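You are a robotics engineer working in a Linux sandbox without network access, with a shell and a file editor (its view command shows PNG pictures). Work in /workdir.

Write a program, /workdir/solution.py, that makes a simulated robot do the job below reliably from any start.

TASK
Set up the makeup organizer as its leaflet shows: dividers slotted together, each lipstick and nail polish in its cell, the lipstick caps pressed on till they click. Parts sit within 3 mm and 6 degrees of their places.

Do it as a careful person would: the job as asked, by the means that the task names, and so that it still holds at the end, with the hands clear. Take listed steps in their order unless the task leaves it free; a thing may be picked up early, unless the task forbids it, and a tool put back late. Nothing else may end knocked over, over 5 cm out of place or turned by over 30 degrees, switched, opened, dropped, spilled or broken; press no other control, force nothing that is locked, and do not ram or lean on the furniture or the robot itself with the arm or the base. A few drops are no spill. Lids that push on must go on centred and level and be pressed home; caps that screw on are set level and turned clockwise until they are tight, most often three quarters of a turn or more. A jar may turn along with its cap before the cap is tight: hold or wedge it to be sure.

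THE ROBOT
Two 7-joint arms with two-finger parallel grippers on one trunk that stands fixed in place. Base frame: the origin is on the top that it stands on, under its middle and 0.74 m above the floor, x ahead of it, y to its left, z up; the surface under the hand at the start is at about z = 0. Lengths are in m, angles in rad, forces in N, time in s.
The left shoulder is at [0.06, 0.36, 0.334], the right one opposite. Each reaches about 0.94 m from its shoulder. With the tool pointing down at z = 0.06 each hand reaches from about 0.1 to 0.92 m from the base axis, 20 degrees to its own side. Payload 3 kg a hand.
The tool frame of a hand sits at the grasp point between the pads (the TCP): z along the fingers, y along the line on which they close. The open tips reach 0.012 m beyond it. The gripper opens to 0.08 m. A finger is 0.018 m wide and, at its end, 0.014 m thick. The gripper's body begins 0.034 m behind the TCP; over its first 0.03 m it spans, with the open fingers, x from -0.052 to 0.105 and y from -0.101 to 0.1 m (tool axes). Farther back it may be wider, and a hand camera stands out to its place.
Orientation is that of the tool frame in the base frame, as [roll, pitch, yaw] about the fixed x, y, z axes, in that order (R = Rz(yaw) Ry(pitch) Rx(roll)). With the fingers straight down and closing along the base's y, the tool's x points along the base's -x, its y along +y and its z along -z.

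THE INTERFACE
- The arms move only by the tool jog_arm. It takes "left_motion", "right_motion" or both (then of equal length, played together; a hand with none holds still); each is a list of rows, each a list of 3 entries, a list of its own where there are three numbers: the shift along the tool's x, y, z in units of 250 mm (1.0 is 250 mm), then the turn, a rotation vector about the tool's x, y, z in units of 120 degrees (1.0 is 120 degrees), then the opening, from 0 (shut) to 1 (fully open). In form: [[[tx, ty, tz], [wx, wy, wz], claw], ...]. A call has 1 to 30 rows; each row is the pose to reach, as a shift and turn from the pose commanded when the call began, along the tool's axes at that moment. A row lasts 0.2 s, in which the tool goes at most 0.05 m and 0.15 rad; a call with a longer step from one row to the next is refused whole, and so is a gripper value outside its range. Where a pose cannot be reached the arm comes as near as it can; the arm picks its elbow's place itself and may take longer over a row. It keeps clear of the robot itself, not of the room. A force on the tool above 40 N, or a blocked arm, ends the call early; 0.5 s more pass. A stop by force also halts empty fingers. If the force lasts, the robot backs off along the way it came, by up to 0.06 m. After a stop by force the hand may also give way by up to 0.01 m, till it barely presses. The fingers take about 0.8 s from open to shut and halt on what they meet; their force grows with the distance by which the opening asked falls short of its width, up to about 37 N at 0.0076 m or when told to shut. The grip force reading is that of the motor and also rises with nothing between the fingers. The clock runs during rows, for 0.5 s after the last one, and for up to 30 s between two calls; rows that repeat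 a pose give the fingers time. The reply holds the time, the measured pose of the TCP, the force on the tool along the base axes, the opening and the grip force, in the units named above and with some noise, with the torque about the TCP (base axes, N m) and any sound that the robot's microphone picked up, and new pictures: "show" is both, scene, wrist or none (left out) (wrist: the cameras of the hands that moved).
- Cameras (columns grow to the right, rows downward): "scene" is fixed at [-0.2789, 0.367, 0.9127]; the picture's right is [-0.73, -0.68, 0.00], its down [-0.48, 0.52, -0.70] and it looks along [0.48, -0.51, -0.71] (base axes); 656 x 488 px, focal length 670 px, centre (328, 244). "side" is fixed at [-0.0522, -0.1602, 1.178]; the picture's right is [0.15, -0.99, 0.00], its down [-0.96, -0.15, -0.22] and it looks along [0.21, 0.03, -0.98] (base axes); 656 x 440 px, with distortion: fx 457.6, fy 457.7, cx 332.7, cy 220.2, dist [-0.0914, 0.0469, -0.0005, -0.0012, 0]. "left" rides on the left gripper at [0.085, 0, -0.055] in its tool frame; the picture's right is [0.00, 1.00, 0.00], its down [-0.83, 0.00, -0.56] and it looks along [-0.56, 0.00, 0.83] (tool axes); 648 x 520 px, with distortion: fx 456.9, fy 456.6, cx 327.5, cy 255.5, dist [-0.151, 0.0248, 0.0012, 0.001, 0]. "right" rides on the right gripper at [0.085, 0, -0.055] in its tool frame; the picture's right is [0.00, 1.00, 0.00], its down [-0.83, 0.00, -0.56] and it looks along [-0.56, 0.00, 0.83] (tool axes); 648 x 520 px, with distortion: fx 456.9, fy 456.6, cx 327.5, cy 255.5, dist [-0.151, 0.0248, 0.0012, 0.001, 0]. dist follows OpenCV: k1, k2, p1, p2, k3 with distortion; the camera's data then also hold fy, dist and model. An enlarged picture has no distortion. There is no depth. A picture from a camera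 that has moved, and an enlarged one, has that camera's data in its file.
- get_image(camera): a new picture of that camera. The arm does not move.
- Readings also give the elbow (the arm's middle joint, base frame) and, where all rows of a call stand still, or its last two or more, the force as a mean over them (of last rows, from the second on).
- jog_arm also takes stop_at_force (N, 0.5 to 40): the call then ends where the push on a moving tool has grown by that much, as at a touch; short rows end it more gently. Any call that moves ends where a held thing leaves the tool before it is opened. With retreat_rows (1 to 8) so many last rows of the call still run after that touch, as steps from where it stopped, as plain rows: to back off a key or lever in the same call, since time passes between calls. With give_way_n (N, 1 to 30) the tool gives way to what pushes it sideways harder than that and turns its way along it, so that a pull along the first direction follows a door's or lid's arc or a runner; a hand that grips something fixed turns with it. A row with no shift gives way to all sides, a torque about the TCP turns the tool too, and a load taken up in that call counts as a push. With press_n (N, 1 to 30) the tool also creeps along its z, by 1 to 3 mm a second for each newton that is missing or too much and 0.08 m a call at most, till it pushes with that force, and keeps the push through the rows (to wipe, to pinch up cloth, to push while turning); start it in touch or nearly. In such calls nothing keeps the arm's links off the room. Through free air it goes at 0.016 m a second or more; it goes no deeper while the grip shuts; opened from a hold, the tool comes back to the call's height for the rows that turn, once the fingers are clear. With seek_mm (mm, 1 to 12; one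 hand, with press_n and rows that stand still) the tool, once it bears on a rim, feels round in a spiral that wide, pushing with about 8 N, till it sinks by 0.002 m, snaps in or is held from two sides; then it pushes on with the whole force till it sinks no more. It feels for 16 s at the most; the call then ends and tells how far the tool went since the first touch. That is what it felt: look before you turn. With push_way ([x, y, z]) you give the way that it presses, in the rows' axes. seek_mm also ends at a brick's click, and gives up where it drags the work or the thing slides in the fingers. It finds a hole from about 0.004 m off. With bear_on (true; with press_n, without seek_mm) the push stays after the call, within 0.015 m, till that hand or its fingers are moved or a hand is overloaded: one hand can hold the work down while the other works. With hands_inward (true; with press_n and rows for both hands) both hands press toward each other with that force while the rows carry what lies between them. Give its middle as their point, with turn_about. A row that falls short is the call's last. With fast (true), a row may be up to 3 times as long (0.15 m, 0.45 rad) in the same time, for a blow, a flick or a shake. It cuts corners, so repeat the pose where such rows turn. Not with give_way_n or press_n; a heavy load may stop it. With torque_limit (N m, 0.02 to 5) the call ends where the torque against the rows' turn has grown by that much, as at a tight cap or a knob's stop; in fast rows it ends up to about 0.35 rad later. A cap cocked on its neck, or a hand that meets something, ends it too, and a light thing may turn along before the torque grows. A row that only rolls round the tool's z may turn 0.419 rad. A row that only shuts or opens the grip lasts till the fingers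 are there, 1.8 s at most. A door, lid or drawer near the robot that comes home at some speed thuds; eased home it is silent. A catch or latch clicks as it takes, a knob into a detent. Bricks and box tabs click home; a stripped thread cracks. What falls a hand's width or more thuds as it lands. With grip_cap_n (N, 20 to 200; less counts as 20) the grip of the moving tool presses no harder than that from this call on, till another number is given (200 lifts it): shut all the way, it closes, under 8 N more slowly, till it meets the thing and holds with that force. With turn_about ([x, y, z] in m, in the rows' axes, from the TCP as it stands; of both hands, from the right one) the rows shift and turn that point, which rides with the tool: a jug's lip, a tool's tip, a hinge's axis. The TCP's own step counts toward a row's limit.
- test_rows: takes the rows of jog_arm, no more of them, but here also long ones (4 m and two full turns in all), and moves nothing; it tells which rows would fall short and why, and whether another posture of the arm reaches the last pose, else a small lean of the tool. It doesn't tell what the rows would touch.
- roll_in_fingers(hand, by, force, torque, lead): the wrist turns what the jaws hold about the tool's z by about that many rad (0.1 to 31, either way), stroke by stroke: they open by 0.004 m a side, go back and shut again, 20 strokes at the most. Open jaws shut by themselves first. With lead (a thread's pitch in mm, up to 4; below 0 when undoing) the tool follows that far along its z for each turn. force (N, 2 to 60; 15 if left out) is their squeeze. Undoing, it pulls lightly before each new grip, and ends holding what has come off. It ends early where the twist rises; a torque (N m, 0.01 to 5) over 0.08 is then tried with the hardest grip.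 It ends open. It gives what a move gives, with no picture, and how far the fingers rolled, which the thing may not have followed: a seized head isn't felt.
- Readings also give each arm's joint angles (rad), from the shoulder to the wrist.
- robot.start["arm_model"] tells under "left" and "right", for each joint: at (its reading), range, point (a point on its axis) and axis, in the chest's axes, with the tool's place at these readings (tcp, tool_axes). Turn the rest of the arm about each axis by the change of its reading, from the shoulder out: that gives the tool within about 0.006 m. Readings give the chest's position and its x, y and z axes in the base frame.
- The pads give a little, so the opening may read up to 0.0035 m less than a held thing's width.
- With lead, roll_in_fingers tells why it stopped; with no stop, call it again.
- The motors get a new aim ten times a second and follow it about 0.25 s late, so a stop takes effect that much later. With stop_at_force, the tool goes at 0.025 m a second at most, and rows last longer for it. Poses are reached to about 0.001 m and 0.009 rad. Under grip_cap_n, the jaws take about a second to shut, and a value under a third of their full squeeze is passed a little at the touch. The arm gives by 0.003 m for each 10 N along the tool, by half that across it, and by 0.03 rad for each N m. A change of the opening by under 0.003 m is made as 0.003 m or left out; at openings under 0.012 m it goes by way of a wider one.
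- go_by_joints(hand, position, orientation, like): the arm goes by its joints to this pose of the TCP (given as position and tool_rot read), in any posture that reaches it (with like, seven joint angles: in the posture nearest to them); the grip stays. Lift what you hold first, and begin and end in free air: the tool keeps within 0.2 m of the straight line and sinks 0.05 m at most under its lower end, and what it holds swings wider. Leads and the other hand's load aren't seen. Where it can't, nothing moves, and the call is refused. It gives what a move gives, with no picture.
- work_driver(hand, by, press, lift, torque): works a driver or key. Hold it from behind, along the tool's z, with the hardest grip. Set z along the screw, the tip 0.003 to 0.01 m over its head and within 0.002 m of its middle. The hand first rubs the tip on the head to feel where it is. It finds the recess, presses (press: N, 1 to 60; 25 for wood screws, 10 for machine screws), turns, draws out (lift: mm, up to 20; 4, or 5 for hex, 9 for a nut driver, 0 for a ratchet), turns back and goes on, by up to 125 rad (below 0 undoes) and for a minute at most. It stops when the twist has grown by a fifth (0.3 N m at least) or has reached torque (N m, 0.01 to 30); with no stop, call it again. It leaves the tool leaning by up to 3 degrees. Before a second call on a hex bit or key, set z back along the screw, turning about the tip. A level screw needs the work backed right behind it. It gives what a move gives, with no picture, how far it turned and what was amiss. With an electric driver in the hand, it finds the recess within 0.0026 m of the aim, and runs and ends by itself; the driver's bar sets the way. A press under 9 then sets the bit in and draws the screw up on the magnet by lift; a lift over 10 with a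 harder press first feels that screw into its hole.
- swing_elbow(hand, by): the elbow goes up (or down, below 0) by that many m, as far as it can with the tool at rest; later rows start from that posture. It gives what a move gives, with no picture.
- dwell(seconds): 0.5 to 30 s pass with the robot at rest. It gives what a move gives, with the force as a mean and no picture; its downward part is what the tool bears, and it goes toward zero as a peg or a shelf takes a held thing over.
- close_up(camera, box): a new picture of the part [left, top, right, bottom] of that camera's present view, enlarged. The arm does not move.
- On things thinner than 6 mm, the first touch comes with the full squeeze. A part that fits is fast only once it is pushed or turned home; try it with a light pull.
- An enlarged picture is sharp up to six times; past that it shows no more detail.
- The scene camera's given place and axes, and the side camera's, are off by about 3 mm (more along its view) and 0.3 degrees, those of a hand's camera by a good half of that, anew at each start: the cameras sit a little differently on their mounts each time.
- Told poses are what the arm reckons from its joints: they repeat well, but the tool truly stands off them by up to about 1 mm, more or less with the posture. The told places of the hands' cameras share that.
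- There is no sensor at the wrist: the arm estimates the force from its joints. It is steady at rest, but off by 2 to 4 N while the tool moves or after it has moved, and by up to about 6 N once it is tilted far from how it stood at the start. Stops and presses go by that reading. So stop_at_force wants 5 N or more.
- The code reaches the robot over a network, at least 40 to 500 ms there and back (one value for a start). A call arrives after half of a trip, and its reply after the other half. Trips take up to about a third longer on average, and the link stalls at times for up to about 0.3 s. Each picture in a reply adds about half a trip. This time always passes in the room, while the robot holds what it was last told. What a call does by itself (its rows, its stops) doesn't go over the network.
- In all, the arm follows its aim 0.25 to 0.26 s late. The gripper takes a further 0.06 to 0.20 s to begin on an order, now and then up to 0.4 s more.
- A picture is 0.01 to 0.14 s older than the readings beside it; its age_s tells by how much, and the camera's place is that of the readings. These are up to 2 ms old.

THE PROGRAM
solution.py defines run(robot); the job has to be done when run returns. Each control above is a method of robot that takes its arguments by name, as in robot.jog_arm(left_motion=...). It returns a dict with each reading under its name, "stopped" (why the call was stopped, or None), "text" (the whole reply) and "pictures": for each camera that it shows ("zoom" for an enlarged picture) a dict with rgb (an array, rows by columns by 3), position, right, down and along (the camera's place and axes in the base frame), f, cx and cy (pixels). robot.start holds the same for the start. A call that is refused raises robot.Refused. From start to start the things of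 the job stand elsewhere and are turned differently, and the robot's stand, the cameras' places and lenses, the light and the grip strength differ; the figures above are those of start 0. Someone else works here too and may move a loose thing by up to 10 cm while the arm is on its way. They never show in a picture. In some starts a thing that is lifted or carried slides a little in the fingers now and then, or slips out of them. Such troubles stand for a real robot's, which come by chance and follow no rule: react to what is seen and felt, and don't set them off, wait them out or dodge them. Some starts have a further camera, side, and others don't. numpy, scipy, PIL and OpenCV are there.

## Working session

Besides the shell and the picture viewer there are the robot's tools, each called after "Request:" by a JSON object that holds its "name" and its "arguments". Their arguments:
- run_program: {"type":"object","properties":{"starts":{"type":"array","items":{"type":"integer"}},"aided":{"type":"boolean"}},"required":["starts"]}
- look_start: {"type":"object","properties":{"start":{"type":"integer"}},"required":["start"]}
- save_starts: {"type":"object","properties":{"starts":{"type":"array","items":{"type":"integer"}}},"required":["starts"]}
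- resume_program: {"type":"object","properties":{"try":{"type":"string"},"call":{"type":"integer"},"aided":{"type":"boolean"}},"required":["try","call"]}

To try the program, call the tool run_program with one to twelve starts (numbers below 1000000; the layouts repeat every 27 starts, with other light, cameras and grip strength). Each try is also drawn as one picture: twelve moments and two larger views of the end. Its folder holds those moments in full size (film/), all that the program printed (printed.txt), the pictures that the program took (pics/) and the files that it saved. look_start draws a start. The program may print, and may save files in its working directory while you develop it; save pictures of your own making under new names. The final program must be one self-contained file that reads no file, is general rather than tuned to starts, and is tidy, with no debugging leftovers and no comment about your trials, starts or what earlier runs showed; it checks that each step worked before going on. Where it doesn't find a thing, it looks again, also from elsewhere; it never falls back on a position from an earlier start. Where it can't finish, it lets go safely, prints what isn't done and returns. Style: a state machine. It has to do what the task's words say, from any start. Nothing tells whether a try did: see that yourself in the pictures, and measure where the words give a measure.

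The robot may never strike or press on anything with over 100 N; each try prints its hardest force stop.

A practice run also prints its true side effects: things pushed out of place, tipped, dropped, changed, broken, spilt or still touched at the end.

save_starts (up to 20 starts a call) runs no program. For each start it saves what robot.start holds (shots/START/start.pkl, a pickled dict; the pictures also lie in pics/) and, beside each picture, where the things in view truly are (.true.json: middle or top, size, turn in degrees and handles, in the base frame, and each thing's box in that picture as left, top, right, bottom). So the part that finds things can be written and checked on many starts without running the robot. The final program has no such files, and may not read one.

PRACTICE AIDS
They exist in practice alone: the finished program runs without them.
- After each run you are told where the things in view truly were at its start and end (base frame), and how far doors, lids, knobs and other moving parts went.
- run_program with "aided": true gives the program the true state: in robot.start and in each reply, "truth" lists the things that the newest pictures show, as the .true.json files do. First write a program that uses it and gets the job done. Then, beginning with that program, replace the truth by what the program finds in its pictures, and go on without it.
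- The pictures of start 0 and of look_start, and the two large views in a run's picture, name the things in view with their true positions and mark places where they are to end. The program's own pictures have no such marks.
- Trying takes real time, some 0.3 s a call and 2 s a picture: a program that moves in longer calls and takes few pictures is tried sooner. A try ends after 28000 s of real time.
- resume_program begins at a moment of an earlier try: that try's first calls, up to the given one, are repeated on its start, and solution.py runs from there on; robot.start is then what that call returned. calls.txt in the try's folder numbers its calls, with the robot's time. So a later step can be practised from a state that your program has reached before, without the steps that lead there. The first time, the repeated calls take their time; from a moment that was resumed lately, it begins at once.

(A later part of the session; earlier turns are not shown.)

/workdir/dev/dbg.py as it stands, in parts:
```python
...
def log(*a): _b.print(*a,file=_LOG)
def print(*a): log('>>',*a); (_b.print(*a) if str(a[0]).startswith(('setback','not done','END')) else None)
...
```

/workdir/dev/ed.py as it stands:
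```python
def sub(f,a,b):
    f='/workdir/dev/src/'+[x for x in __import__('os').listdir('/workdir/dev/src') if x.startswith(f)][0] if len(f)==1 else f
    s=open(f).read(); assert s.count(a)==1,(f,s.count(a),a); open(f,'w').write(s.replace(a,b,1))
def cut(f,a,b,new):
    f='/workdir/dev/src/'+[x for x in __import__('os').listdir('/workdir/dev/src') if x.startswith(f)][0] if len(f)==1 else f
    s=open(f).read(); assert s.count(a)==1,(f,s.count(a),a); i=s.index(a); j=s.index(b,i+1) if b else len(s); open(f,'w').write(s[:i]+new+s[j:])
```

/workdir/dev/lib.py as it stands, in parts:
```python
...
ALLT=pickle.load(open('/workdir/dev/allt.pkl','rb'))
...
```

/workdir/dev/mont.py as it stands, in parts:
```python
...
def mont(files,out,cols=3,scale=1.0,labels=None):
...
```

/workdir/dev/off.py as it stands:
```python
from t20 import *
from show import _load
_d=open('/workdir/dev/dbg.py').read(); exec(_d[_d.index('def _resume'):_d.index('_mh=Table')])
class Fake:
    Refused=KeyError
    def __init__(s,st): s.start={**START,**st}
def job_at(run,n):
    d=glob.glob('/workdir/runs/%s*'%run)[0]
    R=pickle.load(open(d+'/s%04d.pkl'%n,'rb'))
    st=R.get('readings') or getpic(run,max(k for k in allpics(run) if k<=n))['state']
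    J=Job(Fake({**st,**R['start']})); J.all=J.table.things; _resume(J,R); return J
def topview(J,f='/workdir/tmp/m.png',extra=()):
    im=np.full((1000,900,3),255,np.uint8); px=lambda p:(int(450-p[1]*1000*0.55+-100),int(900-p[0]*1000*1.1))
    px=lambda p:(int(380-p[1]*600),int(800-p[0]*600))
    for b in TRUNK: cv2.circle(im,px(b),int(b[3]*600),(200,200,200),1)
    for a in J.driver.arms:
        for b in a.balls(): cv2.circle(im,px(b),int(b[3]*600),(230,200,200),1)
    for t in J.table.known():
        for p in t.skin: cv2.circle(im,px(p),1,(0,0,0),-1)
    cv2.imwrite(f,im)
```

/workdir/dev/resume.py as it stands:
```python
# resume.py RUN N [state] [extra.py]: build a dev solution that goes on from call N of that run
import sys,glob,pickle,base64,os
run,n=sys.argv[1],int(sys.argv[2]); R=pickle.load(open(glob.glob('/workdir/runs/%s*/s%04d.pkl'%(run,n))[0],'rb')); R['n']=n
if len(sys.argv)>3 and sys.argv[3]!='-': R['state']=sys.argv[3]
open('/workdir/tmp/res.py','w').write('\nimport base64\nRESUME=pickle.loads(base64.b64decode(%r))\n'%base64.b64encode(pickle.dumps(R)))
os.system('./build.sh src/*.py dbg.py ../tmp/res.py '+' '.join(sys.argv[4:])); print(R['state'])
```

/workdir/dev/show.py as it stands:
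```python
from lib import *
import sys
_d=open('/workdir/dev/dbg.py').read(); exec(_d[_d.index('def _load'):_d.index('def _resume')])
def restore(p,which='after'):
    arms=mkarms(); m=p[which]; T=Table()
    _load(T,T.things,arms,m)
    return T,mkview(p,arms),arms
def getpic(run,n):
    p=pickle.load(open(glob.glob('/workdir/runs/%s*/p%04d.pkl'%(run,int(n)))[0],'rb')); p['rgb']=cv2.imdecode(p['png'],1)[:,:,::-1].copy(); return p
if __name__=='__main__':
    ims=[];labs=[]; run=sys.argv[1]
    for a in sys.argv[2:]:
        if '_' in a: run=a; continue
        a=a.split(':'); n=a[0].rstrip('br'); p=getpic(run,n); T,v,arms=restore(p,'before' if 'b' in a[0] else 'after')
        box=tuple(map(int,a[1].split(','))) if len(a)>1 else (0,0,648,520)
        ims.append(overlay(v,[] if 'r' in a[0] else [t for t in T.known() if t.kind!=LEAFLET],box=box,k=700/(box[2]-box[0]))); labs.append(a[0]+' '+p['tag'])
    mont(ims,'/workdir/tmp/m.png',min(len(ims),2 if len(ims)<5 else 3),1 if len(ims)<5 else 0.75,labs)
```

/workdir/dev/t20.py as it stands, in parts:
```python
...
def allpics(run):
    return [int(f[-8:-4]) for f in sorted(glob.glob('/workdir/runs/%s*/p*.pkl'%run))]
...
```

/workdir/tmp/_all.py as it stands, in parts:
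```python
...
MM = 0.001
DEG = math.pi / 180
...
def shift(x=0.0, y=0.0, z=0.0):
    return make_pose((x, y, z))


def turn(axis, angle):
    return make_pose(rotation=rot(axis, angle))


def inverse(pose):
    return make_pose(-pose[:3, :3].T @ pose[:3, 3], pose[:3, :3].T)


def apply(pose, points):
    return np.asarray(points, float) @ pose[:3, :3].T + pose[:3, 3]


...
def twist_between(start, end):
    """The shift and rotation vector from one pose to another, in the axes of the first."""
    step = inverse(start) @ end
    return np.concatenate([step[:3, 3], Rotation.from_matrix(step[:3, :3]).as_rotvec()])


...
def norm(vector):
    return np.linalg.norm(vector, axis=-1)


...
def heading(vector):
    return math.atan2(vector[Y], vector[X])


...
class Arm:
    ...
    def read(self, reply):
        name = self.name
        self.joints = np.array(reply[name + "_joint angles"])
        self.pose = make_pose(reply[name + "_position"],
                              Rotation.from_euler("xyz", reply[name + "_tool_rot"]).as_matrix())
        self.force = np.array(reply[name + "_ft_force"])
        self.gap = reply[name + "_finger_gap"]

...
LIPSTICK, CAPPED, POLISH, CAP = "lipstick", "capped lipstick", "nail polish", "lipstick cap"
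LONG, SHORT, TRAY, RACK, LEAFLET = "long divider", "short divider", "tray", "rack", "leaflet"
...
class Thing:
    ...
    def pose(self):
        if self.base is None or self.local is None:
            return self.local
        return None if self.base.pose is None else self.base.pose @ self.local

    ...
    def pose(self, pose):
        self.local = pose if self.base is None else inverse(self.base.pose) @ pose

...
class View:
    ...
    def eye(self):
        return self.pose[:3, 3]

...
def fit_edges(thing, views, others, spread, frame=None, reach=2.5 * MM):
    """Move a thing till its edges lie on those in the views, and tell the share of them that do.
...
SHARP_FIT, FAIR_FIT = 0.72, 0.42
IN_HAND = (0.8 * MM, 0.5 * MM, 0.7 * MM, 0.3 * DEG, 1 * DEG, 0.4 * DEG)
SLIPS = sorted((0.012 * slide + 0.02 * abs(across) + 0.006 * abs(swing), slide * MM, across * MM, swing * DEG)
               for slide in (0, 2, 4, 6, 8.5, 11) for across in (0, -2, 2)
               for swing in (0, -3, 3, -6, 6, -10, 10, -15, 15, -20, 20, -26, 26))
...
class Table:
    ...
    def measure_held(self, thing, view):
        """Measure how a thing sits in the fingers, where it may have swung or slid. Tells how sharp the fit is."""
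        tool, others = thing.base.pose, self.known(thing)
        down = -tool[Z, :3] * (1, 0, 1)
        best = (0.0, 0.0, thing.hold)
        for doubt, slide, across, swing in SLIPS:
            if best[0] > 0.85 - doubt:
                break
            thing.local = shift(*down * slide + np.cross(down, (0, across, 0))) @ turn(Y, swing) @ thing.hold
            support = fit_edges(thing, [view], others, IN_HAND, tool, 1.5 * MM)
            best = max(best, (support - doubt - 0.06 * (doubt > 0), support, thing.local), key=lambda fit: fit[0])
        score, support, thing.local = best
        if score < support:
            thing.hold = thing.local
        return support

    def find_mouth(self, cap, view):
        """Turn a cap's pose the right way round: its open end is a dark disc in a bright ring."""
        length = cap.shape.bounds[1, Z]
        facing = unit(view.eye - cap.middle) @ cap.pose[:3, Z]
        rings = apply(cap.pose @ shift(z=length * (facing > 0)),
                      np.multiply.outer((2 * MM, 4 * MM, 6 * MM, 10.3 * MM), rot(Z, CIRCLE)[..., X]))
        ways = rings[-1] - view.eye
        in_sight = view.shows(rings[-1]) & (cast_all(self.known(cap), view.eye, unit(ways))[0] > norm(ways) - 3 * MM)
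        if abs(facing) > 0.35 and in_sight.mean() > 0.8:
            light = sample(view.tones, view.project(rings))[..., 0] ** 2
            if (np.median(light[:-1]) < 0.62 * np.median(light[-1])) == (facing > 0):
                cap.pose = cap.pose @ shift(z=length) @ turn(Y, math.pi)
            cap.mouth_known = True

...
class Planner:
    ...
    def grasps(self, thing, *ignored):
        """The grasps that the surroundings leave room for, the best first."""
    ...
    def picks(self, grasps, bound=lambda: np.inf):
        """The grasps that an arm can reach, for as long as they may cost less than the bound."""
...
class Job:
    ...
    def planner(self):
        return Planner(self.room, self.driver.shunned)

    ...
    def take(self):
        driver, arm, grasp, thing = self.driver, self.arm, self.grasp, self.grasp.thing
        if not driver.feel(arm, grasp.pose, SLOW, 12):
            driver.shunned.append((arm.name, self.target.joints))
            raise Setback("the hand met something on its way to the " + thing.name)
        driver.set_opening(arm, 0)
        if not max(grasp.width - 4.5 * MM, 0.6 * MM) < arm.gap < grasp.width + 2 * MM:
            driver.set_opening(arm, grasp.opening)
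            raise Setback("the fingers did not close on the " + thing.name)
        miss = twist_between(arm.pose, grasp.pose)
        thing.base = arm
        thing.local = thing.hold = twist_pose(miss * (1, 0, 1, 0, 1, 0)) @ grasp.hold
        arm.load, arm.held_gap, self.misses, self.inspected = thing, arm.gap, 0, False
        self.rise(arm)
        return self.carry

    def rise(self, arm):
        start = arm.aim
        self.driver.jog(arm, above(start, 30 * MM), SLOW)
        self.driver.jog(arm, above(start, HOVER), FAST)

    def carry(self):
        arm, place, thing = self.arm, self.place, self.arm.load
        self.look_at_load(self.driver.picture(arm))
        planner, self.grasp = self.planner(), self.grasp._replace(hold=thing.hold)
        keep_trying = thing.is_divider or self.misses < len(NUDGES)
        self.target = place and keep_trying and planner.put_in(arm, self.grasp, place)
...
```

View /workdir/tmp/m.png

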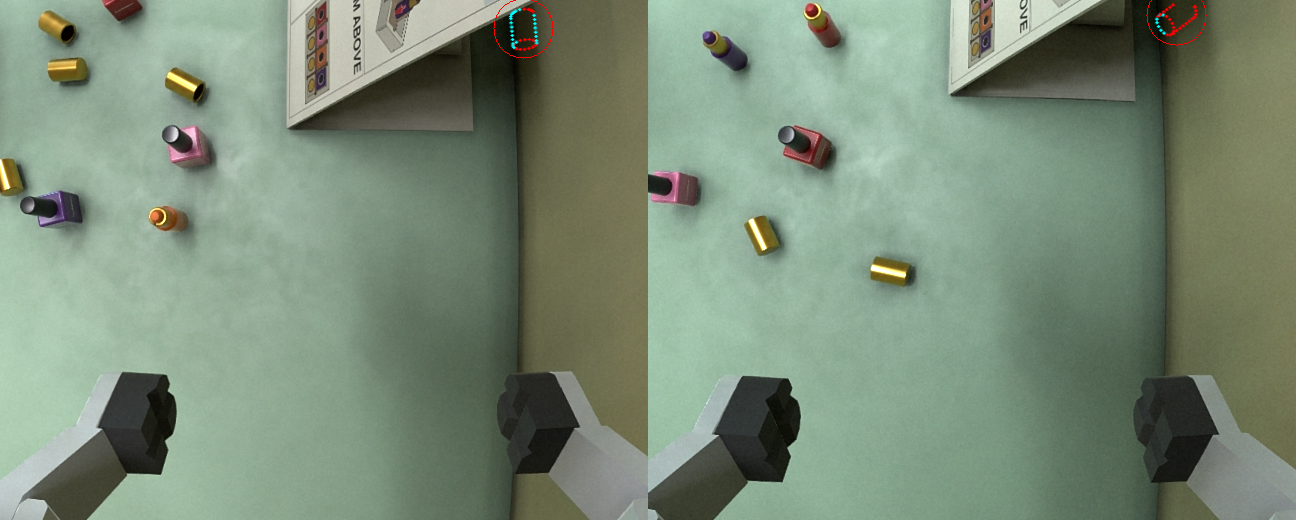

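```bash
cd /workdir/dev; sed -n 660,755p /workdir/runs/018_start5/log.txt | cut -c1-170; echo; sed -n 800,865p /workdir/runs/018_start1/log.txt | cut -c1-170
```

```text
      fit lipstick cap s=0.78 d[-0.2 -0.0 -0.0](-0.1) vs truth [0.0 0.0 -0.9] tilt 90/89
    #518 870.7 jog r p[490.5 221.7 52.2] F[1.8, -3.5, 1.9] gap 41.9/0 
TAKE #518 [871s] 
    #519 873.8 jog r p[490.4 222.4 16.9] F[1.1, -3.1, 2.4] gap 41.9/0 
    #520 875.4 jog r p[490.3 222.3 16.9] F[1.2, -3.1, 2.3] gap 23.0/33 
    #521 878.0 jog r p[490.3 221.9 48.0] F[-0.1, -2.0, 1.2] gap 23.0/33 
    #522 879.4 jog r p[490.4 221.6 101.6] F[1.5, -1.7, -0.7] gap 23.0/33 
CARRY #522 [879s] 
    #523 picture
    #524 picture
      held lipstick cap s=0.74 [-0.7 0.2 0.4](-0.06 -3.73 0.12) vs truth [-0.6 -0.6 -2.7] tilt 86/89
INSERT #526 [885s] lipstick cap right tilt 51
    #527 picture
      fit tray s=0.85 d[-1.3 0.3 0.2](-0.3) vs truth [-0.8 1.6 -0.8] tilt 0/0
    #528 picture
      held lipstick cap s=0.84 [0.2 0.1 -0.4](-0.03 -0.11 0.04) vs truth [0.1 -0.6 0.4] tilt 0/0 SLIP
      fit pink lipstick s=0.86 d[0.2 -0.5 -0.7](0.0) vs truth [0.1 -0.1 -0.8] tilt 0/0
    #529 887.0 jog r p[302.8 -103.3 168.3] F[-0.2, -0.7, -1.7] gap 23.0/33 
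    #530 891.8 jog r p[302.5 -102.9 107.2] F[0.1, -1.7, 1.1] gap 23.0/33 
    #531 picture
      fit tray s=0.79 d[0.1 0.6 0.3](-0.1) vs truth [-0.7 2.2 -0.6] tilt 0/0
    #532 picture
      held lipstick cap s=0.82 [0.9 0.0 -0.1](-0.00 -3.75 0.01) vs truth [0.4 0.2 0.2] tilt 4/0 SLIP
      fit pink lipstick s=0.68 d[0.9 1.8 1.0](0.1) vs truth [1.2 2.3 0.5] tilt 0/0
    #533 894.5 jog r p[303.3 -100.9 107.3] F[1.2, -2.9, 0.5] gap 23.0/33 
    #534 895.6 jog r p[302.9 -101.7 107.0] F[0.9, -2.1, -0.4] gap 23.0/33 
    #535 896.6 jog r p[302.9 -101.7 106.9] F[0.8, -2.3, -0.4] gap 23.0/33 
    #536 897.6 jog r p[302.9 -101.7 106.9] F[0.9, -2.2, -0.4] gap 23.0/33 
      trim [-0.2 -0.5] -> [0.2 0.3]
    #537 901.5 jog r p[303.4 -101.5 94.4] F[0.0, -2.6, 2.4] gap 23.0/34 stopped in row 16 (right hand): the force on the tool changed by as much as was asked; the command
>> inserted lipstick cap left 19.8
>> setback: the lipstick cap did not go in
RECOVER #537 [902s] 
    #538 904.1 jog r p[303.3 -101.2 124.4] F[-0.5, 0.4, -0.2] gap 23.0/33 
    #539 905.5 jog r p[303.5 -101.9 178.8] F[0.4, 0.4, -0.6] gap 23.0/33 
CHOOSE #539 [906s] 
CARRY #539 [906s] 
    #540 picture
    #541 picture
      held lipstick cap s=0.78 [0.2 -0.0 -0.1](0.02 -0.03 -0.03) vs truth [-0.3 0.0 -0.6] tilt 0/3 SLIP
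INSERT #542 [908s] lipstick cap right tilt 48
    #543 picture
      fit tray s=0.88 d[-0.3 -1.1 -0.1](0.5) vs truth [-1.0 1.1 -0.7] tilt 0/0
    #544 picture
      held lipstick cap s=0.79 [0.1 -0.0 -0.1](0.01 0.03 -0.01) vs truth [0.6 0.5 -0.4] tilt 0/3 SLIP
      fit pink lipstick s=0.75 d[-0.2 -0.6 -1.0](0.0) vs truth [-0.5 0.5 -0.6] tilt 0/0
    #545 911.0 jog r p[302.4 -103.7 170.0] F[0.4, 0.8, 0.7] gap 23.0/33 
    #546 915.9 jog r p[302.7 -103.3 108.1] F[0.2, -0.2, 1.4] gap 23.0/33 
    #547 picture
      fit tray s=0.83 d[0.5 0.2 -0.0](-0.3) vs truth [-0.5 1.3 -0.7] tilt 0/0
    #548 picture
      held lipstick cap s=0.84 [-0.3 0.0 0.1](-0.06 -0.42 0.11) vs truth [-0.2 -0.6 -0.2] tilt 0/3
      fit pink lipstick s=0.78 d[-0.8 -1.0 -0.1](0.0) vs truth [-0.6 -0.2 -0.8] tilt 0/0
    #549 917.8 jog r p[301.7 -104.2 105.8] F[0.7, 0.5, 0.9] gap 23.0/33 
    #550 918.9 jog r p[302.4 -104.8 105.6] F[0.3, 0.3, 1.0] gap 23.0/33 
    #551 919.9 jog r p[302.4 -104.8 105.7] F[0.2, 0.3, 0.9] gap 23.0/33 
    #552 920.9 jog r p[301.0 -104.8 105.8] F[0.1, 0.7, 0.7] gap 23.0/33 
      trim [0.2 -0.5] -> [0.9 0.1]
    #553 926.0 jog r p[301.3 -104.8 84.0] F[0.1, -0.2, 0.8] gap 23.0/33 
>> inserted lipstick cap left 10.6
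    #554 927.4 jog r p[301.4 -104.8 84.0] F[0.2, 0.1, 0.9] gap 30.9/0 
    #555 930.0 jog r p[300.8 -105.1 113.2] F[-1.1, -0.9, 0.3] gap 30.9/0 
    #556 931.5 jog r p[301.0 -105.1 168.7] F[0.8, -0.5, 0.6] gap 30.9/0 
CHECK #556 [932s] 
    #557 picture
      fit tray s=0.87 d[-0.4 -0.0 0.1](0.5) vs truth [-0.9 1.3 -0.6] tilt 0/0
      fit lipstick cap s=0.65 d[0.5 -0.0 0.9](0.0) vs truth [-0.7 -0.5 -0.9] tilt 0/0
    #558 picture
      fit lipstick cap s=0.68 d[0.2 0.7 0.7](-0.0) vs truth [-0.4 0.2 -0.2] tilt 0/0
CHOOSE #558 [932s] 
PRESS #558 [932s] 
    #559 934.0 jog r p[300.9 -105.1 168.3] F[0.9, -0.5, 0.5] gap 0.0/26 
    #562 picture
      fit tray s=0.76 d[1.4 -0.2 -0.5](-0.4) vs truth [0.5 1.1 -1.1] tilt 0/0
      fit lipstick cap s=0.74 d[-1.3 0.4 0.2](-0.0) vs truth [-0.4 0.5 -0.5] tilt 0/0
    #563 picture
      fit lipstick cap s=0.72 d[0.1 0.0 0.7](-0.1) vs truth [-0.3 0.6 0.2] tilt 0/0
    #564 941.2 jog r p[301.2 -107.3 177.8] F[-0.8, -3.1, -0.4] gap 0.0/26 
    #565 946.7 jog r p[301.2 -107.3 107.0] F[0.5, 0.2, 2.1] gap 0.0/25 
    #566 950.5 jog r p[301.2 -107.2 94.4] F[0.6, -1.2, 2.2] gap 0.0/26 stopped in row 16 (right hand): the force on the tool changed by as much as was asked; the commande
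    #567 951.5 jog r p[300.7 -107.6 94.3] F[1.1, -1.0, 3.7] gap 0.0/26 
    #568 952.5 jog r p[301.0 -107.3 94.2] F[0.5, -1.3, 6.5] gap 0.0/26 
    #569 953.5 jog r p[300.8 -107.3 94.1] F[0.7, -1.4, 8.9] gap 0.0/26 
    #570 954.6 jog r p[300.9 -107.0 93.9] F[0.2, -1.9, 12.0] gap 0.0/26 
    #571 955.6 jog r p[301.0 -106.7 93.8] F[0.1, -2.2, 16.6] gap 0.0/26 
    #572 956.6 jog r p[301.3 -107.1 92.4] F[-0.7, -1.6, 17.4] gap 0.0/26 heard: snap
>> pressed -0.11227914998172828 True
    #573 959.3 jog r p[299.9 -108.3 116.8] F[-0.2, -0.6, -0.5] gap 0.0/26 
    #574 960.7 jog r p[299.5 -108.8 172.1] F[0.1, -1.7, -1.9] gap 0.0/25 
    #575 picture
      fit tray s=0.75 d[-0.0 -0.3 -0.1](0.0) vs truth [0.5 0.9 -1.2] tilt 0/0
      fit pink capped lipstick s=0.76 d[-0.4 1.3 0.3](0.0) vs truth [0.8 0.6 -0.7] tilt 0/0
    #576 picture
      fit pink capped lipstick s=0.72 d[-0.1 -0.0 1.0](0.1) vs truth [0.7 0.6 0.3] tilt 0/0
CHOOSE #576 [961s] 
>> setback: no way to take the lipstick cap

      fit lipstick cap s=0.92 d[0.1 0.1 0.0](-0.1) vs truth [-0.4 -0.0 -0.9] tilt 90/90
    #617 1244.2 jog r p[208.6 101.9 52.3] F[1.0, 0.1, 2.2] gap 42.1/0 
TAKE #617 [1244s] 
    #618 1247.6 jog r p[207.8 101.5 17.7] F[0.8, -0.6, 1.6] gap 42.1/0 
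    #619 1249.6 jog r p[207.8 101.5 17.8] F[0.8, -0.6, 1.7] gap 22.9/45 
    #620 1252.6 jog r p[207.9 101.8 47.5] F[1.6, 1.0, 0.1] gap 22.9/45 
    #621 1254.4 jog r p[207.6 101.3 102.3] F[0.5, 0.1, -0.1] gap 22.9/45 
CARRY #621 [1254s] 
    #622 picture
    #623 picture
      held lipstick cap s=0.93 [0.2 -0.1 0.2](-0.17 -0.32 0.25) vs truth [-0.7 0.4 -0.5] tilt 90/90
INSERT #625 [1263s] lipstick cap right tilt 38
    #626 picture
      fit tray s=0.68 d[-0.6 -1.1 -0.7](-0.1) vs truth [0.4 -0.4 -1.2] tilt 0/0
    #627 picture
      held lipstick cap s=0.93 [0.1 -0.2 0.3](-0.25 0.13 0.36) vs truth [-0.8 0.5 -1.2] tilt 1/0
      fit orange lipstick s=0.62 d[-0.9 0.4 -1.3](-0.0) vs truth [-1.3 -0.9 -1.5] tilt 0/0
    #628 1266.3 jog r p[253.9 -154.3 168.4] F[2.5, 1.9, 2.3] gap 22.9/45 
    #629 1271.5 jog r p[253.2 -153.9 106.3] F[1.1, -0.3, 1.3] gap 22.9/45 
    #630 picture
      fit tray s=0.62 d[-0.9 1.2 -0.4](-0.3) vs truth [-0.4 0.7 -1.6] tilt 0/0
    #631 picture
      held lipstick cap s=0.96 [-0.0 -0.1 0.4](-0.10 -0.18 0.15) vs truth [-0.6 0.1 -0.3] tilt 0/0
      fit orange lipstick s=0.67 d[0.7 -0.4 0.2](0.1) vs truth [-1.6 -0.3 -1.8] tilt 0/0
    #632 1275.4 jog r p[253.1 -153.1 104.0] F[2.1, -1.2, 2.0] gap 22.9/45 
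      trim [-0.1 -0.2] -> [-0.1 -0.2]
    #633 1280.7 jog r p[253.3 -153.3 82.0] F[1.0, 0.5, 1.2] gap 22.9/45 
>> inserted lipstick cap left 10.3
    #634 1282.5 jog r p[253.3 -153.3 82.1] F[1.1, 0.5, 1.4] gap 30.9/0 
    #635 1285.4 jog r p[253.0 -153.4 111.7] F[1.8, 0.8, 1.0] gap 30.9/0 
    #636 1287.1 jog r p[252.9 -153.6 166.8] F[1.3, -0.2, 1.6] gap 30.9/0 
CHECK #636 [1287s] 
    #637 picture
      fit tray s=0.68 d[1.5 0.2 0.6](0.3) vs truth [1.1 1.0 -1.0] tilt 0/0
      fit lipstick cap s=0.69 d[-1.7 -0.6 0.2](0.0) vs truth [-1.7 -0.5 -2.2] tilt 0/0
    #638 picture
      fit lipstick cap s=0.73 d[0.8 0.3 0.9](-0.0) vs truth [-0.9 -0.2 -1.2] tilt 0/0
CHOOSE #638 [1287s] 
PRESS #638 [1287s] 
    #639 1291.4 jog l p[375.0 684.9 349.3] F[1.0, 1.6, -0.2] gap 0.0/23 
    #645 picture
      fit tray s=0.79 d[-0.2 -0.1 0.1](-0.0) vs truth [0.9 0.9 -1.0] tilt 0/0
      fit lipstick cap s=0.79 d[1.1 0.0 -0.0](0.0) vs truth [0.0 -0.4 -1.3] tilt 0/0
    #646 picture
      fit lipstick cap s=0.76 d[0.0 0.1 0.3](-0.2) vs truth [0.0 -0.3 -0.9] tilt 1/0
    #647 1309.1 jog l p[249.2 -156.8 177.2] F[1.6, 2.7, 0.5] gap 0.0/23 
    #648 1314.8 jog l p[249.3 -157.0 106.3] F[1.1, 1.9, 2.9] gap 0.0/22 
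    #649 1318.8 jog l p[249.6 -157.7 94.3] F[1.2, 1.9, 2.9] gap 0.0/23 stopped in row 15 (left hand): the force on the tool changed by as much as was asked; the commanded
    #650 1320.2 jog l p[248.7 -157.6 94.1] F[1.5, 1.9, 4.4] gap 0.0/23 
    #651 1321.5 jog l p[248.9 -157.1 94.0] F[1.1, 1.4, 6.5] gap 0.0/23 
    #652 1322.9 jog l p[249.0 -157.7 93.9] F[1.0, 2.6, 8.6] gap 0.0/23 
    #653 1324.3 jog l p[249.4 -157.8 93.9] F[0.7, 2.2, 10.7] gap 0.0/23 
    #654 1325.7 jog l p[249.0 -158.0 93.8] F[1.1, 2.4, 12.5] gap 0.0/23 
    #655 1327.0 jog l p[249.3 -158.2 93.6] F[1.1, 2.5, 16.8] gap 0.0/22 
    #656 1328.3 jog l p[249.3 -158.3 93.5] F[1.1, 2.6, 18.6] gap 0.0/23 
    #657 1329.6 jog l p[249.5 -157.4 92.7] F[0.7, 1.9, 18.8] gap 0.0/22 heard: snap
>> pressed 0.7344242312380123 True
    #658 1332.5 jog l p[248.2 -154.5 114.0] F[1.1, 2.2, -1.0] gap 0.0/22 
    #659 1334.3 jog l p[248.6 -154.7 169.5] F[1.3, 2.7, 0.3] gap 0.0/23 
    #660 picture
      fit tray s=0.77 d[0.0 -0.1 0.4](0.0) vs truth [0.9 0.8 -0.6] tilt 0/0
      fit orange capped lipstick s=0.61 d[0.5 -0.5 0.0](-0.1) vs truth [0.3 0.3 -0.6] tilt 0/0
    #661 picture
      fit orange capped lipstick s=0.64 d[0.1 0.2 0.5](-0.2) vs truth [0.5 0.5 -0.1] tilt 0/0
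CHOOSE #661 [1334s] 
>> setback: no way to take the lipstick cap
```

```bash
cd /workdir/dev; cat > /tmp/a.py <<'E'
from off import *
ims=[]
for run,n in (('018_start5',576),('018_start1',661)):
    J=job_at(run,n); P=J.planner()
    print(run,J.table.tray.middle,heading(J.table.tray.pose[:3,0])/DEG)
    for c in J.table.parts:
        if c.kind==CAP:
            g=P.grasps(c)
            print(c.middle,c.pose[:3,Z],c.mouth_known,len(g),len(list(P.picks(g))), len(P.grasps(c,J.table.tray)))
            for t in getpic(run,allpics(run)[0])['truth']+getpic(run,allpics(run)[2])['truth']+getpic(run,allpics(run)[1])['truth']:
                if 'cap' in t['name']: print('    ',t['name'],t['centre'])
    topview(J); ims.append(cv2.imread('/workdir/tmp/m.png')[350:950,100:750])
mont(ims,'/workdir/tmp/m.png',2,1,['']*len(ims))
E
./py /tmp/a.py | awk '!s[$0]++'
```

```text
018_start5 [ 0.322 -0.126  0.016] -85.2146621706711
[ 0.436 -0.083  0.012] [-0.266  0.964  0.   ] True 0 0 0
     lipstick cap [0.42, 0.015, 0.012]
     lipstick cap [0.195, -0.15, 0.012]
     lipstick cap [0.413, -0.238, 0.012]
[ 0.195 -0.151  0.012] [0.018 1.    0.   ] True 0 0 0Traceback (most recent call last):
  File "/tmp/a.py", line 4, in <module>
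    J=job_at(run,n); P=J.planner()
  File "/workdir/dev/off.py", line 9, in job_at
    R=pickle.load(open(d+'/s%04d.pkl'%n,'rb'))
                  ~~~~^^^^^^^^^^^^^^^^^^^^^^^
FileNotFoundError: [Errno 2] No such file or directory: '/workdir/runs/018_start10/s0661.pkl'
```

View /workdir/tmp/m.png

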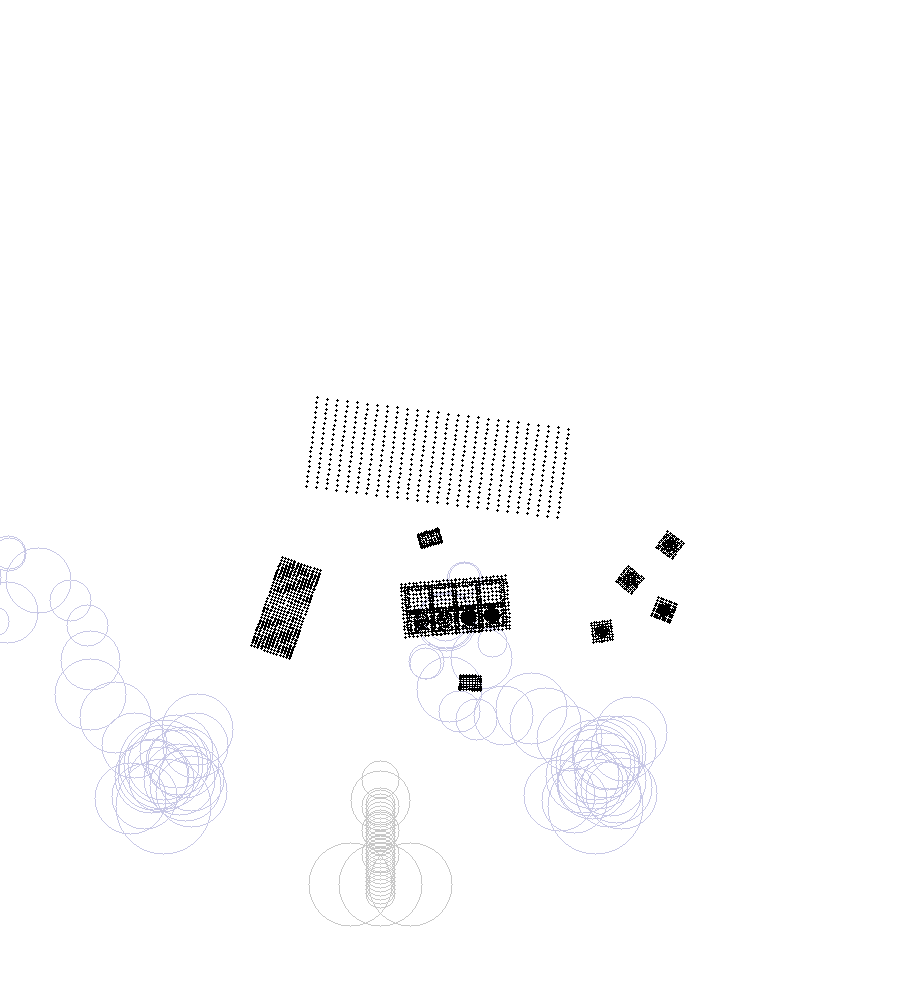

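```bash
cd /workdir/dev; python3 - <<'E'
import re
for f in ('show.py','t20.py','off.py','resume.py'):
    s=open(f).read(); s=s.replace("'/workdir/runs/%s*","'/workdir/runs/%s"); open(f,'w').write(s)
E
cat > /tmp/a.py <<'E'
from off import *
ims=[]
for run,n in (('018_start1',661),):
    J=job_at(run,n); P=J.planner()
    print(run,J.table.tray.middle,heading(J.table.tray.pose[:3,0])/DEG)
    for c in J.table.parts:
        if c.kind==CAP:
            g=P.grasps(c)
            print(c.middle,c.pose[:3,Z],c.mouth_known,len(g),len(list(P.picks(g))), len(P.grasps(c,J.table.tray)))
            for t in getpic(run,allpics(run)[0])['truth']+getpic(run,allpics(run)[2])['truth']+getpic(run,allpics(run)[1])['truth']:
                if 'cap' in t['name']: print('    ',t['name'],t['centre'])
    topview(J); ims.append(cv2.imread('/workdir/tmp/m.png')[350:950,100:750])
mont(ims,'/workdir/tmp/m.png',2,1,['']*len(ims))
print(type(ALLT),len(ALLT)); 
import itertools
k=list(ALLT)[0] if isinstance(ALLT,dict) else 0; print(ALLT[k][:3] if isinstance(ALLT[k],list) else ALLT[k])
E
./py /tmp/a.py | awk '!s[$0]++' | cut -c1-900; grep -ln "ALLT" t*.py
```

```text
018_start1 [ 0.232 -0.133  0.016] -8.871225984255144
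[ 0.072 -0.117  0.012] [0.953 0.302 0.001] True 0 0 0
     lipstick cap [0.21, -0.33, 0.012]
     lipstick cap [0.302, -0.418, 0.012]
     lipstick cap [0.072, -0.117, 0.012]
<class 'dict'> 27
[{'name': 'makeup organizer', 'centre': [0.223, -0.211, 0.017], 'size': [0.176, 0.088, 0.033], 'yaw': 176.0, 'tilt': 0, 'foot_top_z': [0.0, 0.033]}, {'name': 'long divider', 'centre': [0.37, 0.174, 0.022], 'size': [0.163, 0.004, 0.028], 'yaw': -90.0, 'tilt': 0, 'foot_top_z': [0.008, 0.036]}, {'name': 'short divider', 'centre': [0.33, 0.174, 0.022], 'size': [0.075, 0.004, 0.028], 'yaw': -90.0, 'tilt': 0, 'foot_top_z': [0.008, 0.036]}]
t10.py
t11.py
t12.py
t13.py
t14.py
t15.py
t7.py
t8.py
t9.py
```

View /workdir/tmp/m.png

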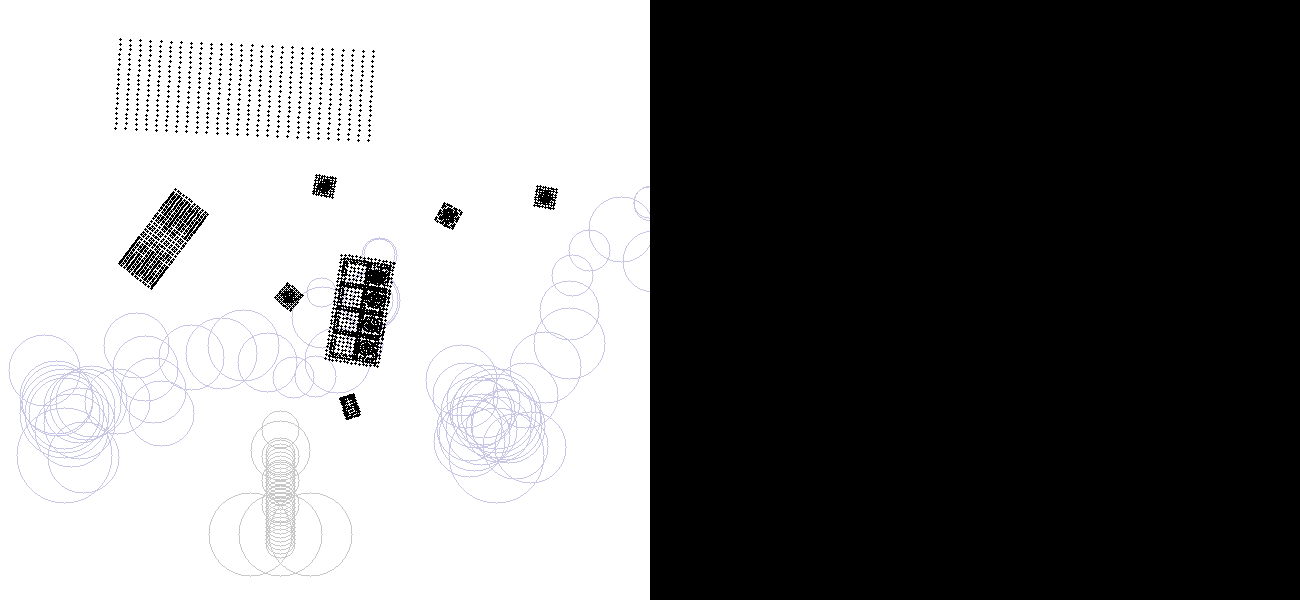

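```bash
cd /workdir/runs; python3 - <<'E'
import glob,re
tot={}
for f in sorted(glob.glob('*/log.txt')):
    L=open(f).read().split('\n'); k=0; cur=''; t=0; out=[]
    for i,l in enumerate(L):
        m=re.match(r'APPROACH #\d+ \[(\d+)s\] (.*) (left|right)',l)
        if m: cur=m.group(2)
        m=re.match(r'TAKE #\d+ \[(\d+)s\]',l)
        if m: k+=1; t0=int(m.group(1)); kind=cur.split()[-1]; tot[kind]=tot.get(kind,0)+1
        m=re.match(r'\s+#\d+ ([\d.]+) ',l)
        if m: t=float(m.group(1))
        if 'slipped out' in l: out.append('pick %d %s t=%.0f (+%.0f) %s'%(k,cur,t,t-t0,[x for x in L[i-4:i] if x.startswith('    #')][-1][4:120]))
    if k>4 or out: print(f[:-8],k,'picks',t,*out,sep=' | ')
print(tot)
E
```

```text
014_start4 | 12 | picks | 936.4
014_start7 | 11 | picks | 823.1
014_start8 | 16 | picks | 1137.5
014_start9 | 11 | picks | 889.8
015_start10 | 10 | picks | 696.6 | pick 10 lipstick cap t=697 (+16) #377 696.6 go_ r p[434.1 -169.2 221.4] F[-0.6, -0.2, -1.1] gap 0.0/14 heard: thud, thud | stopped (right hand): the 
015_start11 | 24 | picks | 1823.4
015_start4 | 22 | picks | 1854.8 | pick 12 lipstick cap t=978 (+9) #520 978.2 jog r p[455.2 -485.6 102.7] F[-0.2, -1.7, -2.4] gap 0.0/13 stopped in row 4 (right hand): the held thing 
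015_start5 | 10 | picks | 685.7
015_start6 | 14 | picks | 1087.4 | pick 14 lipstick cap t=1083 (+30) #558 1083.1 jog r p[200.0 14.6 60.4] F[0.4, -0.7, 1.9] gap 0.0/24 stopped in row 14 (right hand): the held thing lef
015_start7 | 12 | picks | 1050.3
015_start8 | 15 | picks | 1306.8
018_start1 | 12 | picks | 1334.3
018_start10 | 24 | picks | 2063.6 | pick 13 lipstick cap t=1046 (+9) #621 1045.7 jog r p[406.0 -357.7 83.8] F[-0.4, 0.0, -1.4] gap 0.0/22 stopped in row 3 (right hand): the held thing l | pick 21 red nail polish t=1737 (+7) #959 1736.7 jog r p[351.3 61.0 105.3] F[0.7, 0.2, -0.1] gap 0.0/22 stopped in row 11 (right hand): the held thing le
018_start4 | 17 | picks | 1588.8
018_start5 | 12 | picks | 960.7
018_start6 | 8 | picks | 641.0
018_start7 | 8 | picks | 636.8
018_start8 | 13 | picks | 1448.6
018_start9 | 11 | picks | 1221.6
{'divider': 93, 'lipstick': 87, 'cap': 69, 'polish': 21}
```

```bash
cd /workdir/dev; cat > t31.py <<'E'
# replay measure_held over runs, compare with truth
from t20 import *
import multiprocessing as mp
def one(run):
    out=[]; hold=None; prev=None
    for n in allpics(run):
        p=pickle.load(open('/workdir/runs/%s/p%04d.pkl'%(run,n),'rb'))
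        if p['tag'] in('approach','check'): hold=None
        if p['tag'] not in('carry','insert','set_down') or p['f']<470: continue
        p=getpic(run,n); T,v,arms=restore(p,'before'); a=v.arm; th=a.load
        if th is None or not p['truth']: continue
        if hold is not None: th.hold=hold
        h0=th.hold; t0=time.time(); s=T.measure_held(th,v); hold=th.hold
        c=[t for t in p['truth'] if t['name']==th.name]
        t=min(c,key=lambda t:norm(np.array(t['centre'])-th.middle)) if c else None
        if t is None or norm(th.middle-t['centre'])>0.02: e=np.zeros(3); dt=0; d0=0
        else:
            e=(apply(th.local,th.shape.middle)-apply(inverse(a.pose),t['centre']))*1e3; dt=math.acos(min(1,th.pose[2,2]))/DEG-t['tilt']
            d0=norm(apply(h0,th.shape.middle)-apply(inverse(a.pose),t['centre']))*1e3
        out.append((run,n,p['tag'],th.kind,s,e,dt,hold is not h0,twist_between(np.eye(4),th.local@inverse(h0))*S,time.time()-t0,d0))
    return out
if __name__=='__main__':
    runs=[os.path.basename(d) for g in sys.argv[1:] for d in sorted(glob.glob('/workdir/runs/'+g))]
    with mp.Pool(2) as P: R=sum(P.map(one,runs,1),[])
    pickle.dump(R,open('/workdir/tmp/held.pkl','wb'))
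    for r in R:
        if r[7] or norm(r[5])>2 or abs(r[6])>1.7: print(r[0],r[1],r[2][:3],r[3][:12],'s=%.2f'%r[4],'err',r[5].round(1),'dtilt %.1f'%r[6],'SLIP'*r[7],r[8][[0,2,4]].round(1),'true %.1f'%r[10])
    for k in(LONG,SHORT,LIPSTICK,CAP,POLISH):
        Q=[r for r in R if r[3]==k]
        if Q: E=np.array([r[5] for r in Q]); print(k,len(Q),'s pct',np.percentile([r[4] for r in Q],[2,10,50]).round(2),'mean',E.mean(0).round(2),'sd',E.std(0).round(2),'tilt rms %.2f'%np.sqrt(np.mean([r[6]**2 for r in Q])),'t %.2f'%np.mean([r[9] for r in Q]))
E
cat > /tmp/a.py <<'E'
from ed import *
sub('f','IN_HAND = (0.8 * MM, 0.5 * MM, 0.7 * MM, 0.3 * DEG, 1 * DEG, 0.4 * DEG)','''IN_HAND = (0.3 * MM, 0.4 * MM, 0.3 * MM, 0.3 * DEG, 0.25 * DEG, 0.4 * DEG)
SLIPPED = (0.6 * MM, 0.4 * MM, 0.7 * MM, 0.3 * DEG, 1 * DEG, 0.4 * DEG)''')
cut('f','        best = (0.0, 0.0, thing.hold)\n        for doubt','    def find_mouth','''        thing.local = thing.hold
        support = fit_edges(thing, [view], others, IN_HAND, tool, 1 * MM)
        best = (support + 0.08, support, thing.local)
        for doubt, slide, across, swing in SLIPS if support < SHARP_FIT else ():
            if best[0] > 0.88 - doubt:
                break
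            thing.local = shift(*down * slide + np.cross(down, (0, across, 0))) @ turn(Y, swing) @ thing.hold
            support = fit_edges(thing, [view], others, SLIPPED, tool, 1.5 * MM)
            best = max(best, (support - doubt, support, thing.local), key=lambda fit: fit[0])
        score, support, thing.local = best
        if score <= support:
            thing.hold = thing.local
        return support

''')
E
./py /tmp/a.py; export OMP_NUM_THREADS=1; time ./py t31.py '018_*' '017_*' '016_*'
```

```text
018_start1 146 ins short divide s=0.85 err [-0.6  0.7 -0.3] dtilt -0.5 SLIP [-0.  -0.1 -0.5] true 1.0
018_start1 596 car lipstick cap s=0.73 err [-1.6 -0.2  1.9] dtilt -0.3  [-0.1 -0.2  0. ] true 2.6
018_start1 601 set lipstick cap s=0.81 err [-2.4  0.4  0.9] dtilt -0.1  [-0.2 -0.3 -0.1] true 2.6
018_start10 178 ins short divide s=0.78 err [ 0.7  0.6 -1.8] dtilt -1.9  [ 0.1  0.1 -0. ] true 2.0
018_start10 182 ins short divide s=0.75 err [ 1.2  0.  -2.2] dtilt 2.1  [0.1 0.1 0. ] true 2.6
018_start10 190 ins short divide s=0.92 err [ 0.4 -0.  -0.9] dtilt 0.3 SLIP [ 0.1  0.7 -2.4] true 2.5
018_start10 877 car nail polish s=0.79 err [-1.5  0.3  1.3] dtilt 0.4  [-0.1 -0.5  0.2] true 2.3
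018_start4 539 set lipstick cap s=0.82 err [-1.8  0.7  0.7] dtilt -0.3  [ 0.   0.2 -0. ] true 1.9
018_start4 581 car short divide s=0.83 err [-3.5  0.3  3.6] dtilt 4.8 SLIP [ 0.2 -1.  -6.2] true 3.9
018_start4 584 ins short divide s=0.93 err [-3.2  1.   3.1] dtilt -4.7  [ 0.1 -0.1 -0. ] true 4.7
018_start4 588 ins short divide s=0.91 err [-3.3  1.5  3.7] dtilt -3.8  [ 0.  -0.1  0. ] true 5.2
018_start4 596 ins short divide s=0.89 err [-3.3  0.1  3.4] dtilt -3.8  [ 0.  -0.1  0. ] true 4.9
018_start4 600 ins short divide s=0.84 err [-2.9  1.3  3.4] dtilt -3.7  [ 0.  -0.1  0. ] true 4.7
018_start4 604 car short divide s=0.93 err [-2.7  0.3  3. ] dtilt -3.7  [ 0.1 -0.1 -0. ] true 4.1
018_start4 607 ins short divide s=0.93 err [-3.7  1.   3.2] dtilt -4.5  [ 0.1 -0.1 -0. ] true 5.1
018_start4 611 ins short divide s=0.92 err [-2.9  1.1  3.4] dtilt -2.6  [ 0.  -0.1  0. ] true 4.7
018_start4 619 ins short divide s=0.90 err [-2.8  0.8  3.9] dtilt -2.6  [ 0.  -0.1  0. ] true 5.0
018_start4 623 ins short divide s=0.79 err [-2.9  0.7  3.1] dtilt -2.4  [ 0.  -0.1  0. ] true 4.4
018_start4 627 car short divide s=0.93 err [-2.8  0.7  2.9] dtilt -2.6  [ 0.  -0.1 -0. ] true 4.2
018_start4 630 ins short divide s=0.93 err [-3.5  0.7  3. ] dtilt -4.6  [ 0.1 -0.1 -0. ] true 4.8
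018_start4 634 ins short divide s=0.92 err [-3.1  0.9  3.3] dtilt -2.6  [ 0.  -0.1  0. ] true 4.7
018_start4 640 ins short divide s=0.89 err [-3.2  1.2  2.9] dtilt -2.6  [ 0.  -0.1  0. ] true 4.5
018_start4 644 ins short divide s=0.78 err [-3.6  1.   6.8] dtilt -14.1 SLIP [2.7 0.4 0.4] true 9.1
018_start4 648 car short divide s=0.82 err [-3.3  1.7  6.8] dtilt -14.0  [ 0.2 -0.1  0. ] true 7.9
018_start4 651 ins short divide s=0.75 err [-3.1  0.8  7. ] dtilt 14.4  [ 0.2 -0.1  0. ] true 7.9
018_start4 655 ins short divide s=0.70 err [-3.5  1.7  7.5] dtilt 15.8  [ 0.3 -0.1  0. ] true 8.6
018_start4 660 ins short divide s=0.80 err [-2.4  1.8  7. ] dtilt 15.6 SLIP [ 1.2 -0.6  0.1] true 8.6
018_start4 663 ins short divide s=0.76 err [-2.3  1.1  6.3] dtilt 15.6  [ 0. -0.  0.] true 6.9
018_start4 878 car short divide s=0.84 err [-1.3  0.7  4.4] dtilt 3.1 SLIP [2.9 1.6 2.4] true 6.0
018_start4 881 ins short divide s=0.84 err [-0.9  0.3  4.5] dtilt -2.7  [0.2 0.1 0. ] true 4.5
018_start4 885 ins short divide s=0.79 err [-1.1  0.9  5. ] dtilt -2.7  [0.2 0.1 0. ] true 5.2
018_start4 893 ins short divide s=0.79 err [-1.3  0.7  4.7] dtilt -2.7  [0.2 0.  0. ] true 5.0
018_start4 897 ins short divide s=0.71 err [-2.   1.4  4.7] dtilt 0.7  [0.1 0.  0. ] true 5.4
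018_start6 177 car short divide s=0.83 err [ 0.1  0.3 -0.1] dtilt -0.5 SLIP [-0.2 -0.5 -0.4] true 0.5
018_start6 324 ins lipstick s=0.82 err [0.8 0.9 0.6] dtilt 0.6 SLIP [-0.2  2.6 -0.5] true 2.5
018_start7 138 ins short divide s=0.88 err [ 0.7  0.4 -0.3] dtilt 0.8 SLIP [ 0.8  0.7 -3.8] true 2.4
018_start7 146 ins short divide s=0.91 err [3.1 0.2 0.8] dtilt 3.2 SLIP [ 2.3  0.3 -3.2] true 1.8
long divider 33 s pct [0.57 0.6  0.62] mean [ 0.25  0.08 -0.02] sd [0.59 0.45 0.62] tilt rms 0.34 t 4.23
short divider 166 s pct [0.74 0.79 0.86] mean [-0.17  0.39  0.63] sd [1.27 0.5  1.81] tilt rms 3.10 t 0.13
lipstick 95 s pct [0.74 0.77 0.83] mean [-0.43  0.12  0.17] sd [0.53 0.49 0.63] tilt rms 0.37 t 0.03
lipstick cap 96 s pct [0.73 0.76 0.84] mean [-0.46  0.09  0.21] sd [0.5  0.38 0.59] tilt rms 0.33 t 0.02
nail polish 24 s pct [0.64 0.67 0.74] mean [-0.69  0.13  0.36] sd [0.43 0.27 0.56] tilt rms 0.41 t 0.49
real	1m38.726s
user	3m10.853s
sys	0m1.229s
```

```bash
cd /workdir/dev; cat > /tmp/a.py <<'E'
from ed import *
sub('f',' in SLIPS if support < SHARP_FIT else ():',' in SLIPS:')
E
./py /tmp/a.py; export OMP_NUM_THREADS=1; time ./py t31.py '018_*' '017_*' '016_*' | grep -v "start4 [68]\|start4 5[89]"
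```

```text
018_start1 146 ins short divide s=0.85 err [-0.6  0.7 -0.3] dtilt -0.5 SLIP [-0.  -0.1 -0.5] true 1.0
018_start1 596 car lipstick cap s=0.73 err [-1.6 -0.2  1.9] dtilt -0.3  [-0.1 -0.2  0. ] true 2.6
018_start1 601 set lipstick cap s=0.81 err [-2.4  0.4  0.9] dtilt -0.1  [-0.2 -0.3 -0.1] true 2.6
018_start10 178 ins short divide s=0.93 err [ 0.2  0.6 -0.5] dtilt 0.2 SLIP [ 0.2  0.7 -2.3] true 2.0
018_start10 877 car nail polish s=0.79 err [-1.5  0.3  1.3] dtilt 0.4  [-0.1 -0.5  0.2] true 2.3
018_start4 539 set lipstick cap s=0.82 err [-1.8  0.7  0.7] dtilt -0.3  [ 0.   0.2 -0. ] true 1.9
018_start5 524 car lipstick cap s=0.87 err [-1.7  0.6  1.5] dtilt -2.4 SLIP [-0.4  0.2 -2.9] true 1.3
018_start5 528 ins lipstick cap s=0.73 err [-1.8  0.5  0.9] dtilt 2.9  [-0.   0.  -0.2] true 2.0
018_start5 532 ins lipstick cap s=0.75 err [-1.4  0.3  0.3] dtilt 2.9  [-0.   0.1 -0.2] true 1.4
018_start5 541 car lipstick cap s=0.85 err [-0.7 -0.3  1. ] dtilt -1.4 SLIP [ 1.  -0.3 -2.5] true 1.8
018_start5 544 ins lipstick cap s=0.87 err [0.2 0.4 0.1] dtilt -1.9 SLIP [ 0.5 -0.3  0.6] true 0.7
018_start5 548 ins lipstick cap s=0.86 err [-0.6  0.1  0.7] dtilt -2.0  [-0. -0. -0.] true 0.9
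018_start6 142 ins short divide s=0.84 err [ 0.6  0.2 -0.4] dtilt 0.5 SLIP [ 0.4 -0.2  0.4] true 0.2
018_start6 177 car short divide s=0.83 err [ 0.1  0.3 -0.1] dtilt -0.5 SLIP [-0.2 -0.5 -0.4] true 0.5
018_start6 324 ins lipstick s=0.82 err [0.8 0.9 0.6] dtilt 0.6 SLIP [-0.2  2.6 -0.5] true 2.5
018_start7 138 ins short divide s=0.88 err [ 0.7  0.4 -0.3] dtilt 0.8 SLIP [ 0.8  0.7 -3.8] true 2.4
018_start7 146 ins short divide s=0.91 err [3.1 0.2 0.8] dtilt 3.2 SLIP [ 2.3  0.3 -3.2] true 1.8
long divider 33 s pct [0.57 0.6  0.62] mean [ 0.25  0.08 -0.02] sd [0.59 0.45 0.62] tilt rms 0.34 t 4.26
short divider 166 s pct [0.74 0.79 0.86] mean [-0.16  0.39  0.64] sd [1.27 0.5  1.8 ] tilt rms 3.09 t 0.15
lipstick 95 s pct [0.74 0.77 0.83] mean [-0.43  0.12  0.17] sd [0.53 0.49 0.63] tilt rms 0.37 t 0.05
lipstick cap 96 s pct [0.73 0.76 0.85] mean [-0.49  0.1   0.23] sd [0.54 0.38 0.6 ] tilt rms 0.65 t 0.04
nail polish 24 s pct [0.64 0.67 0.74] mean [-0.69  0.13  0.36] sd [0.43 0.27 0.56] tilt rms 0.41 t 0.52
real	1m42.581s
user	3m20.915s
sys	0m0.399s
```

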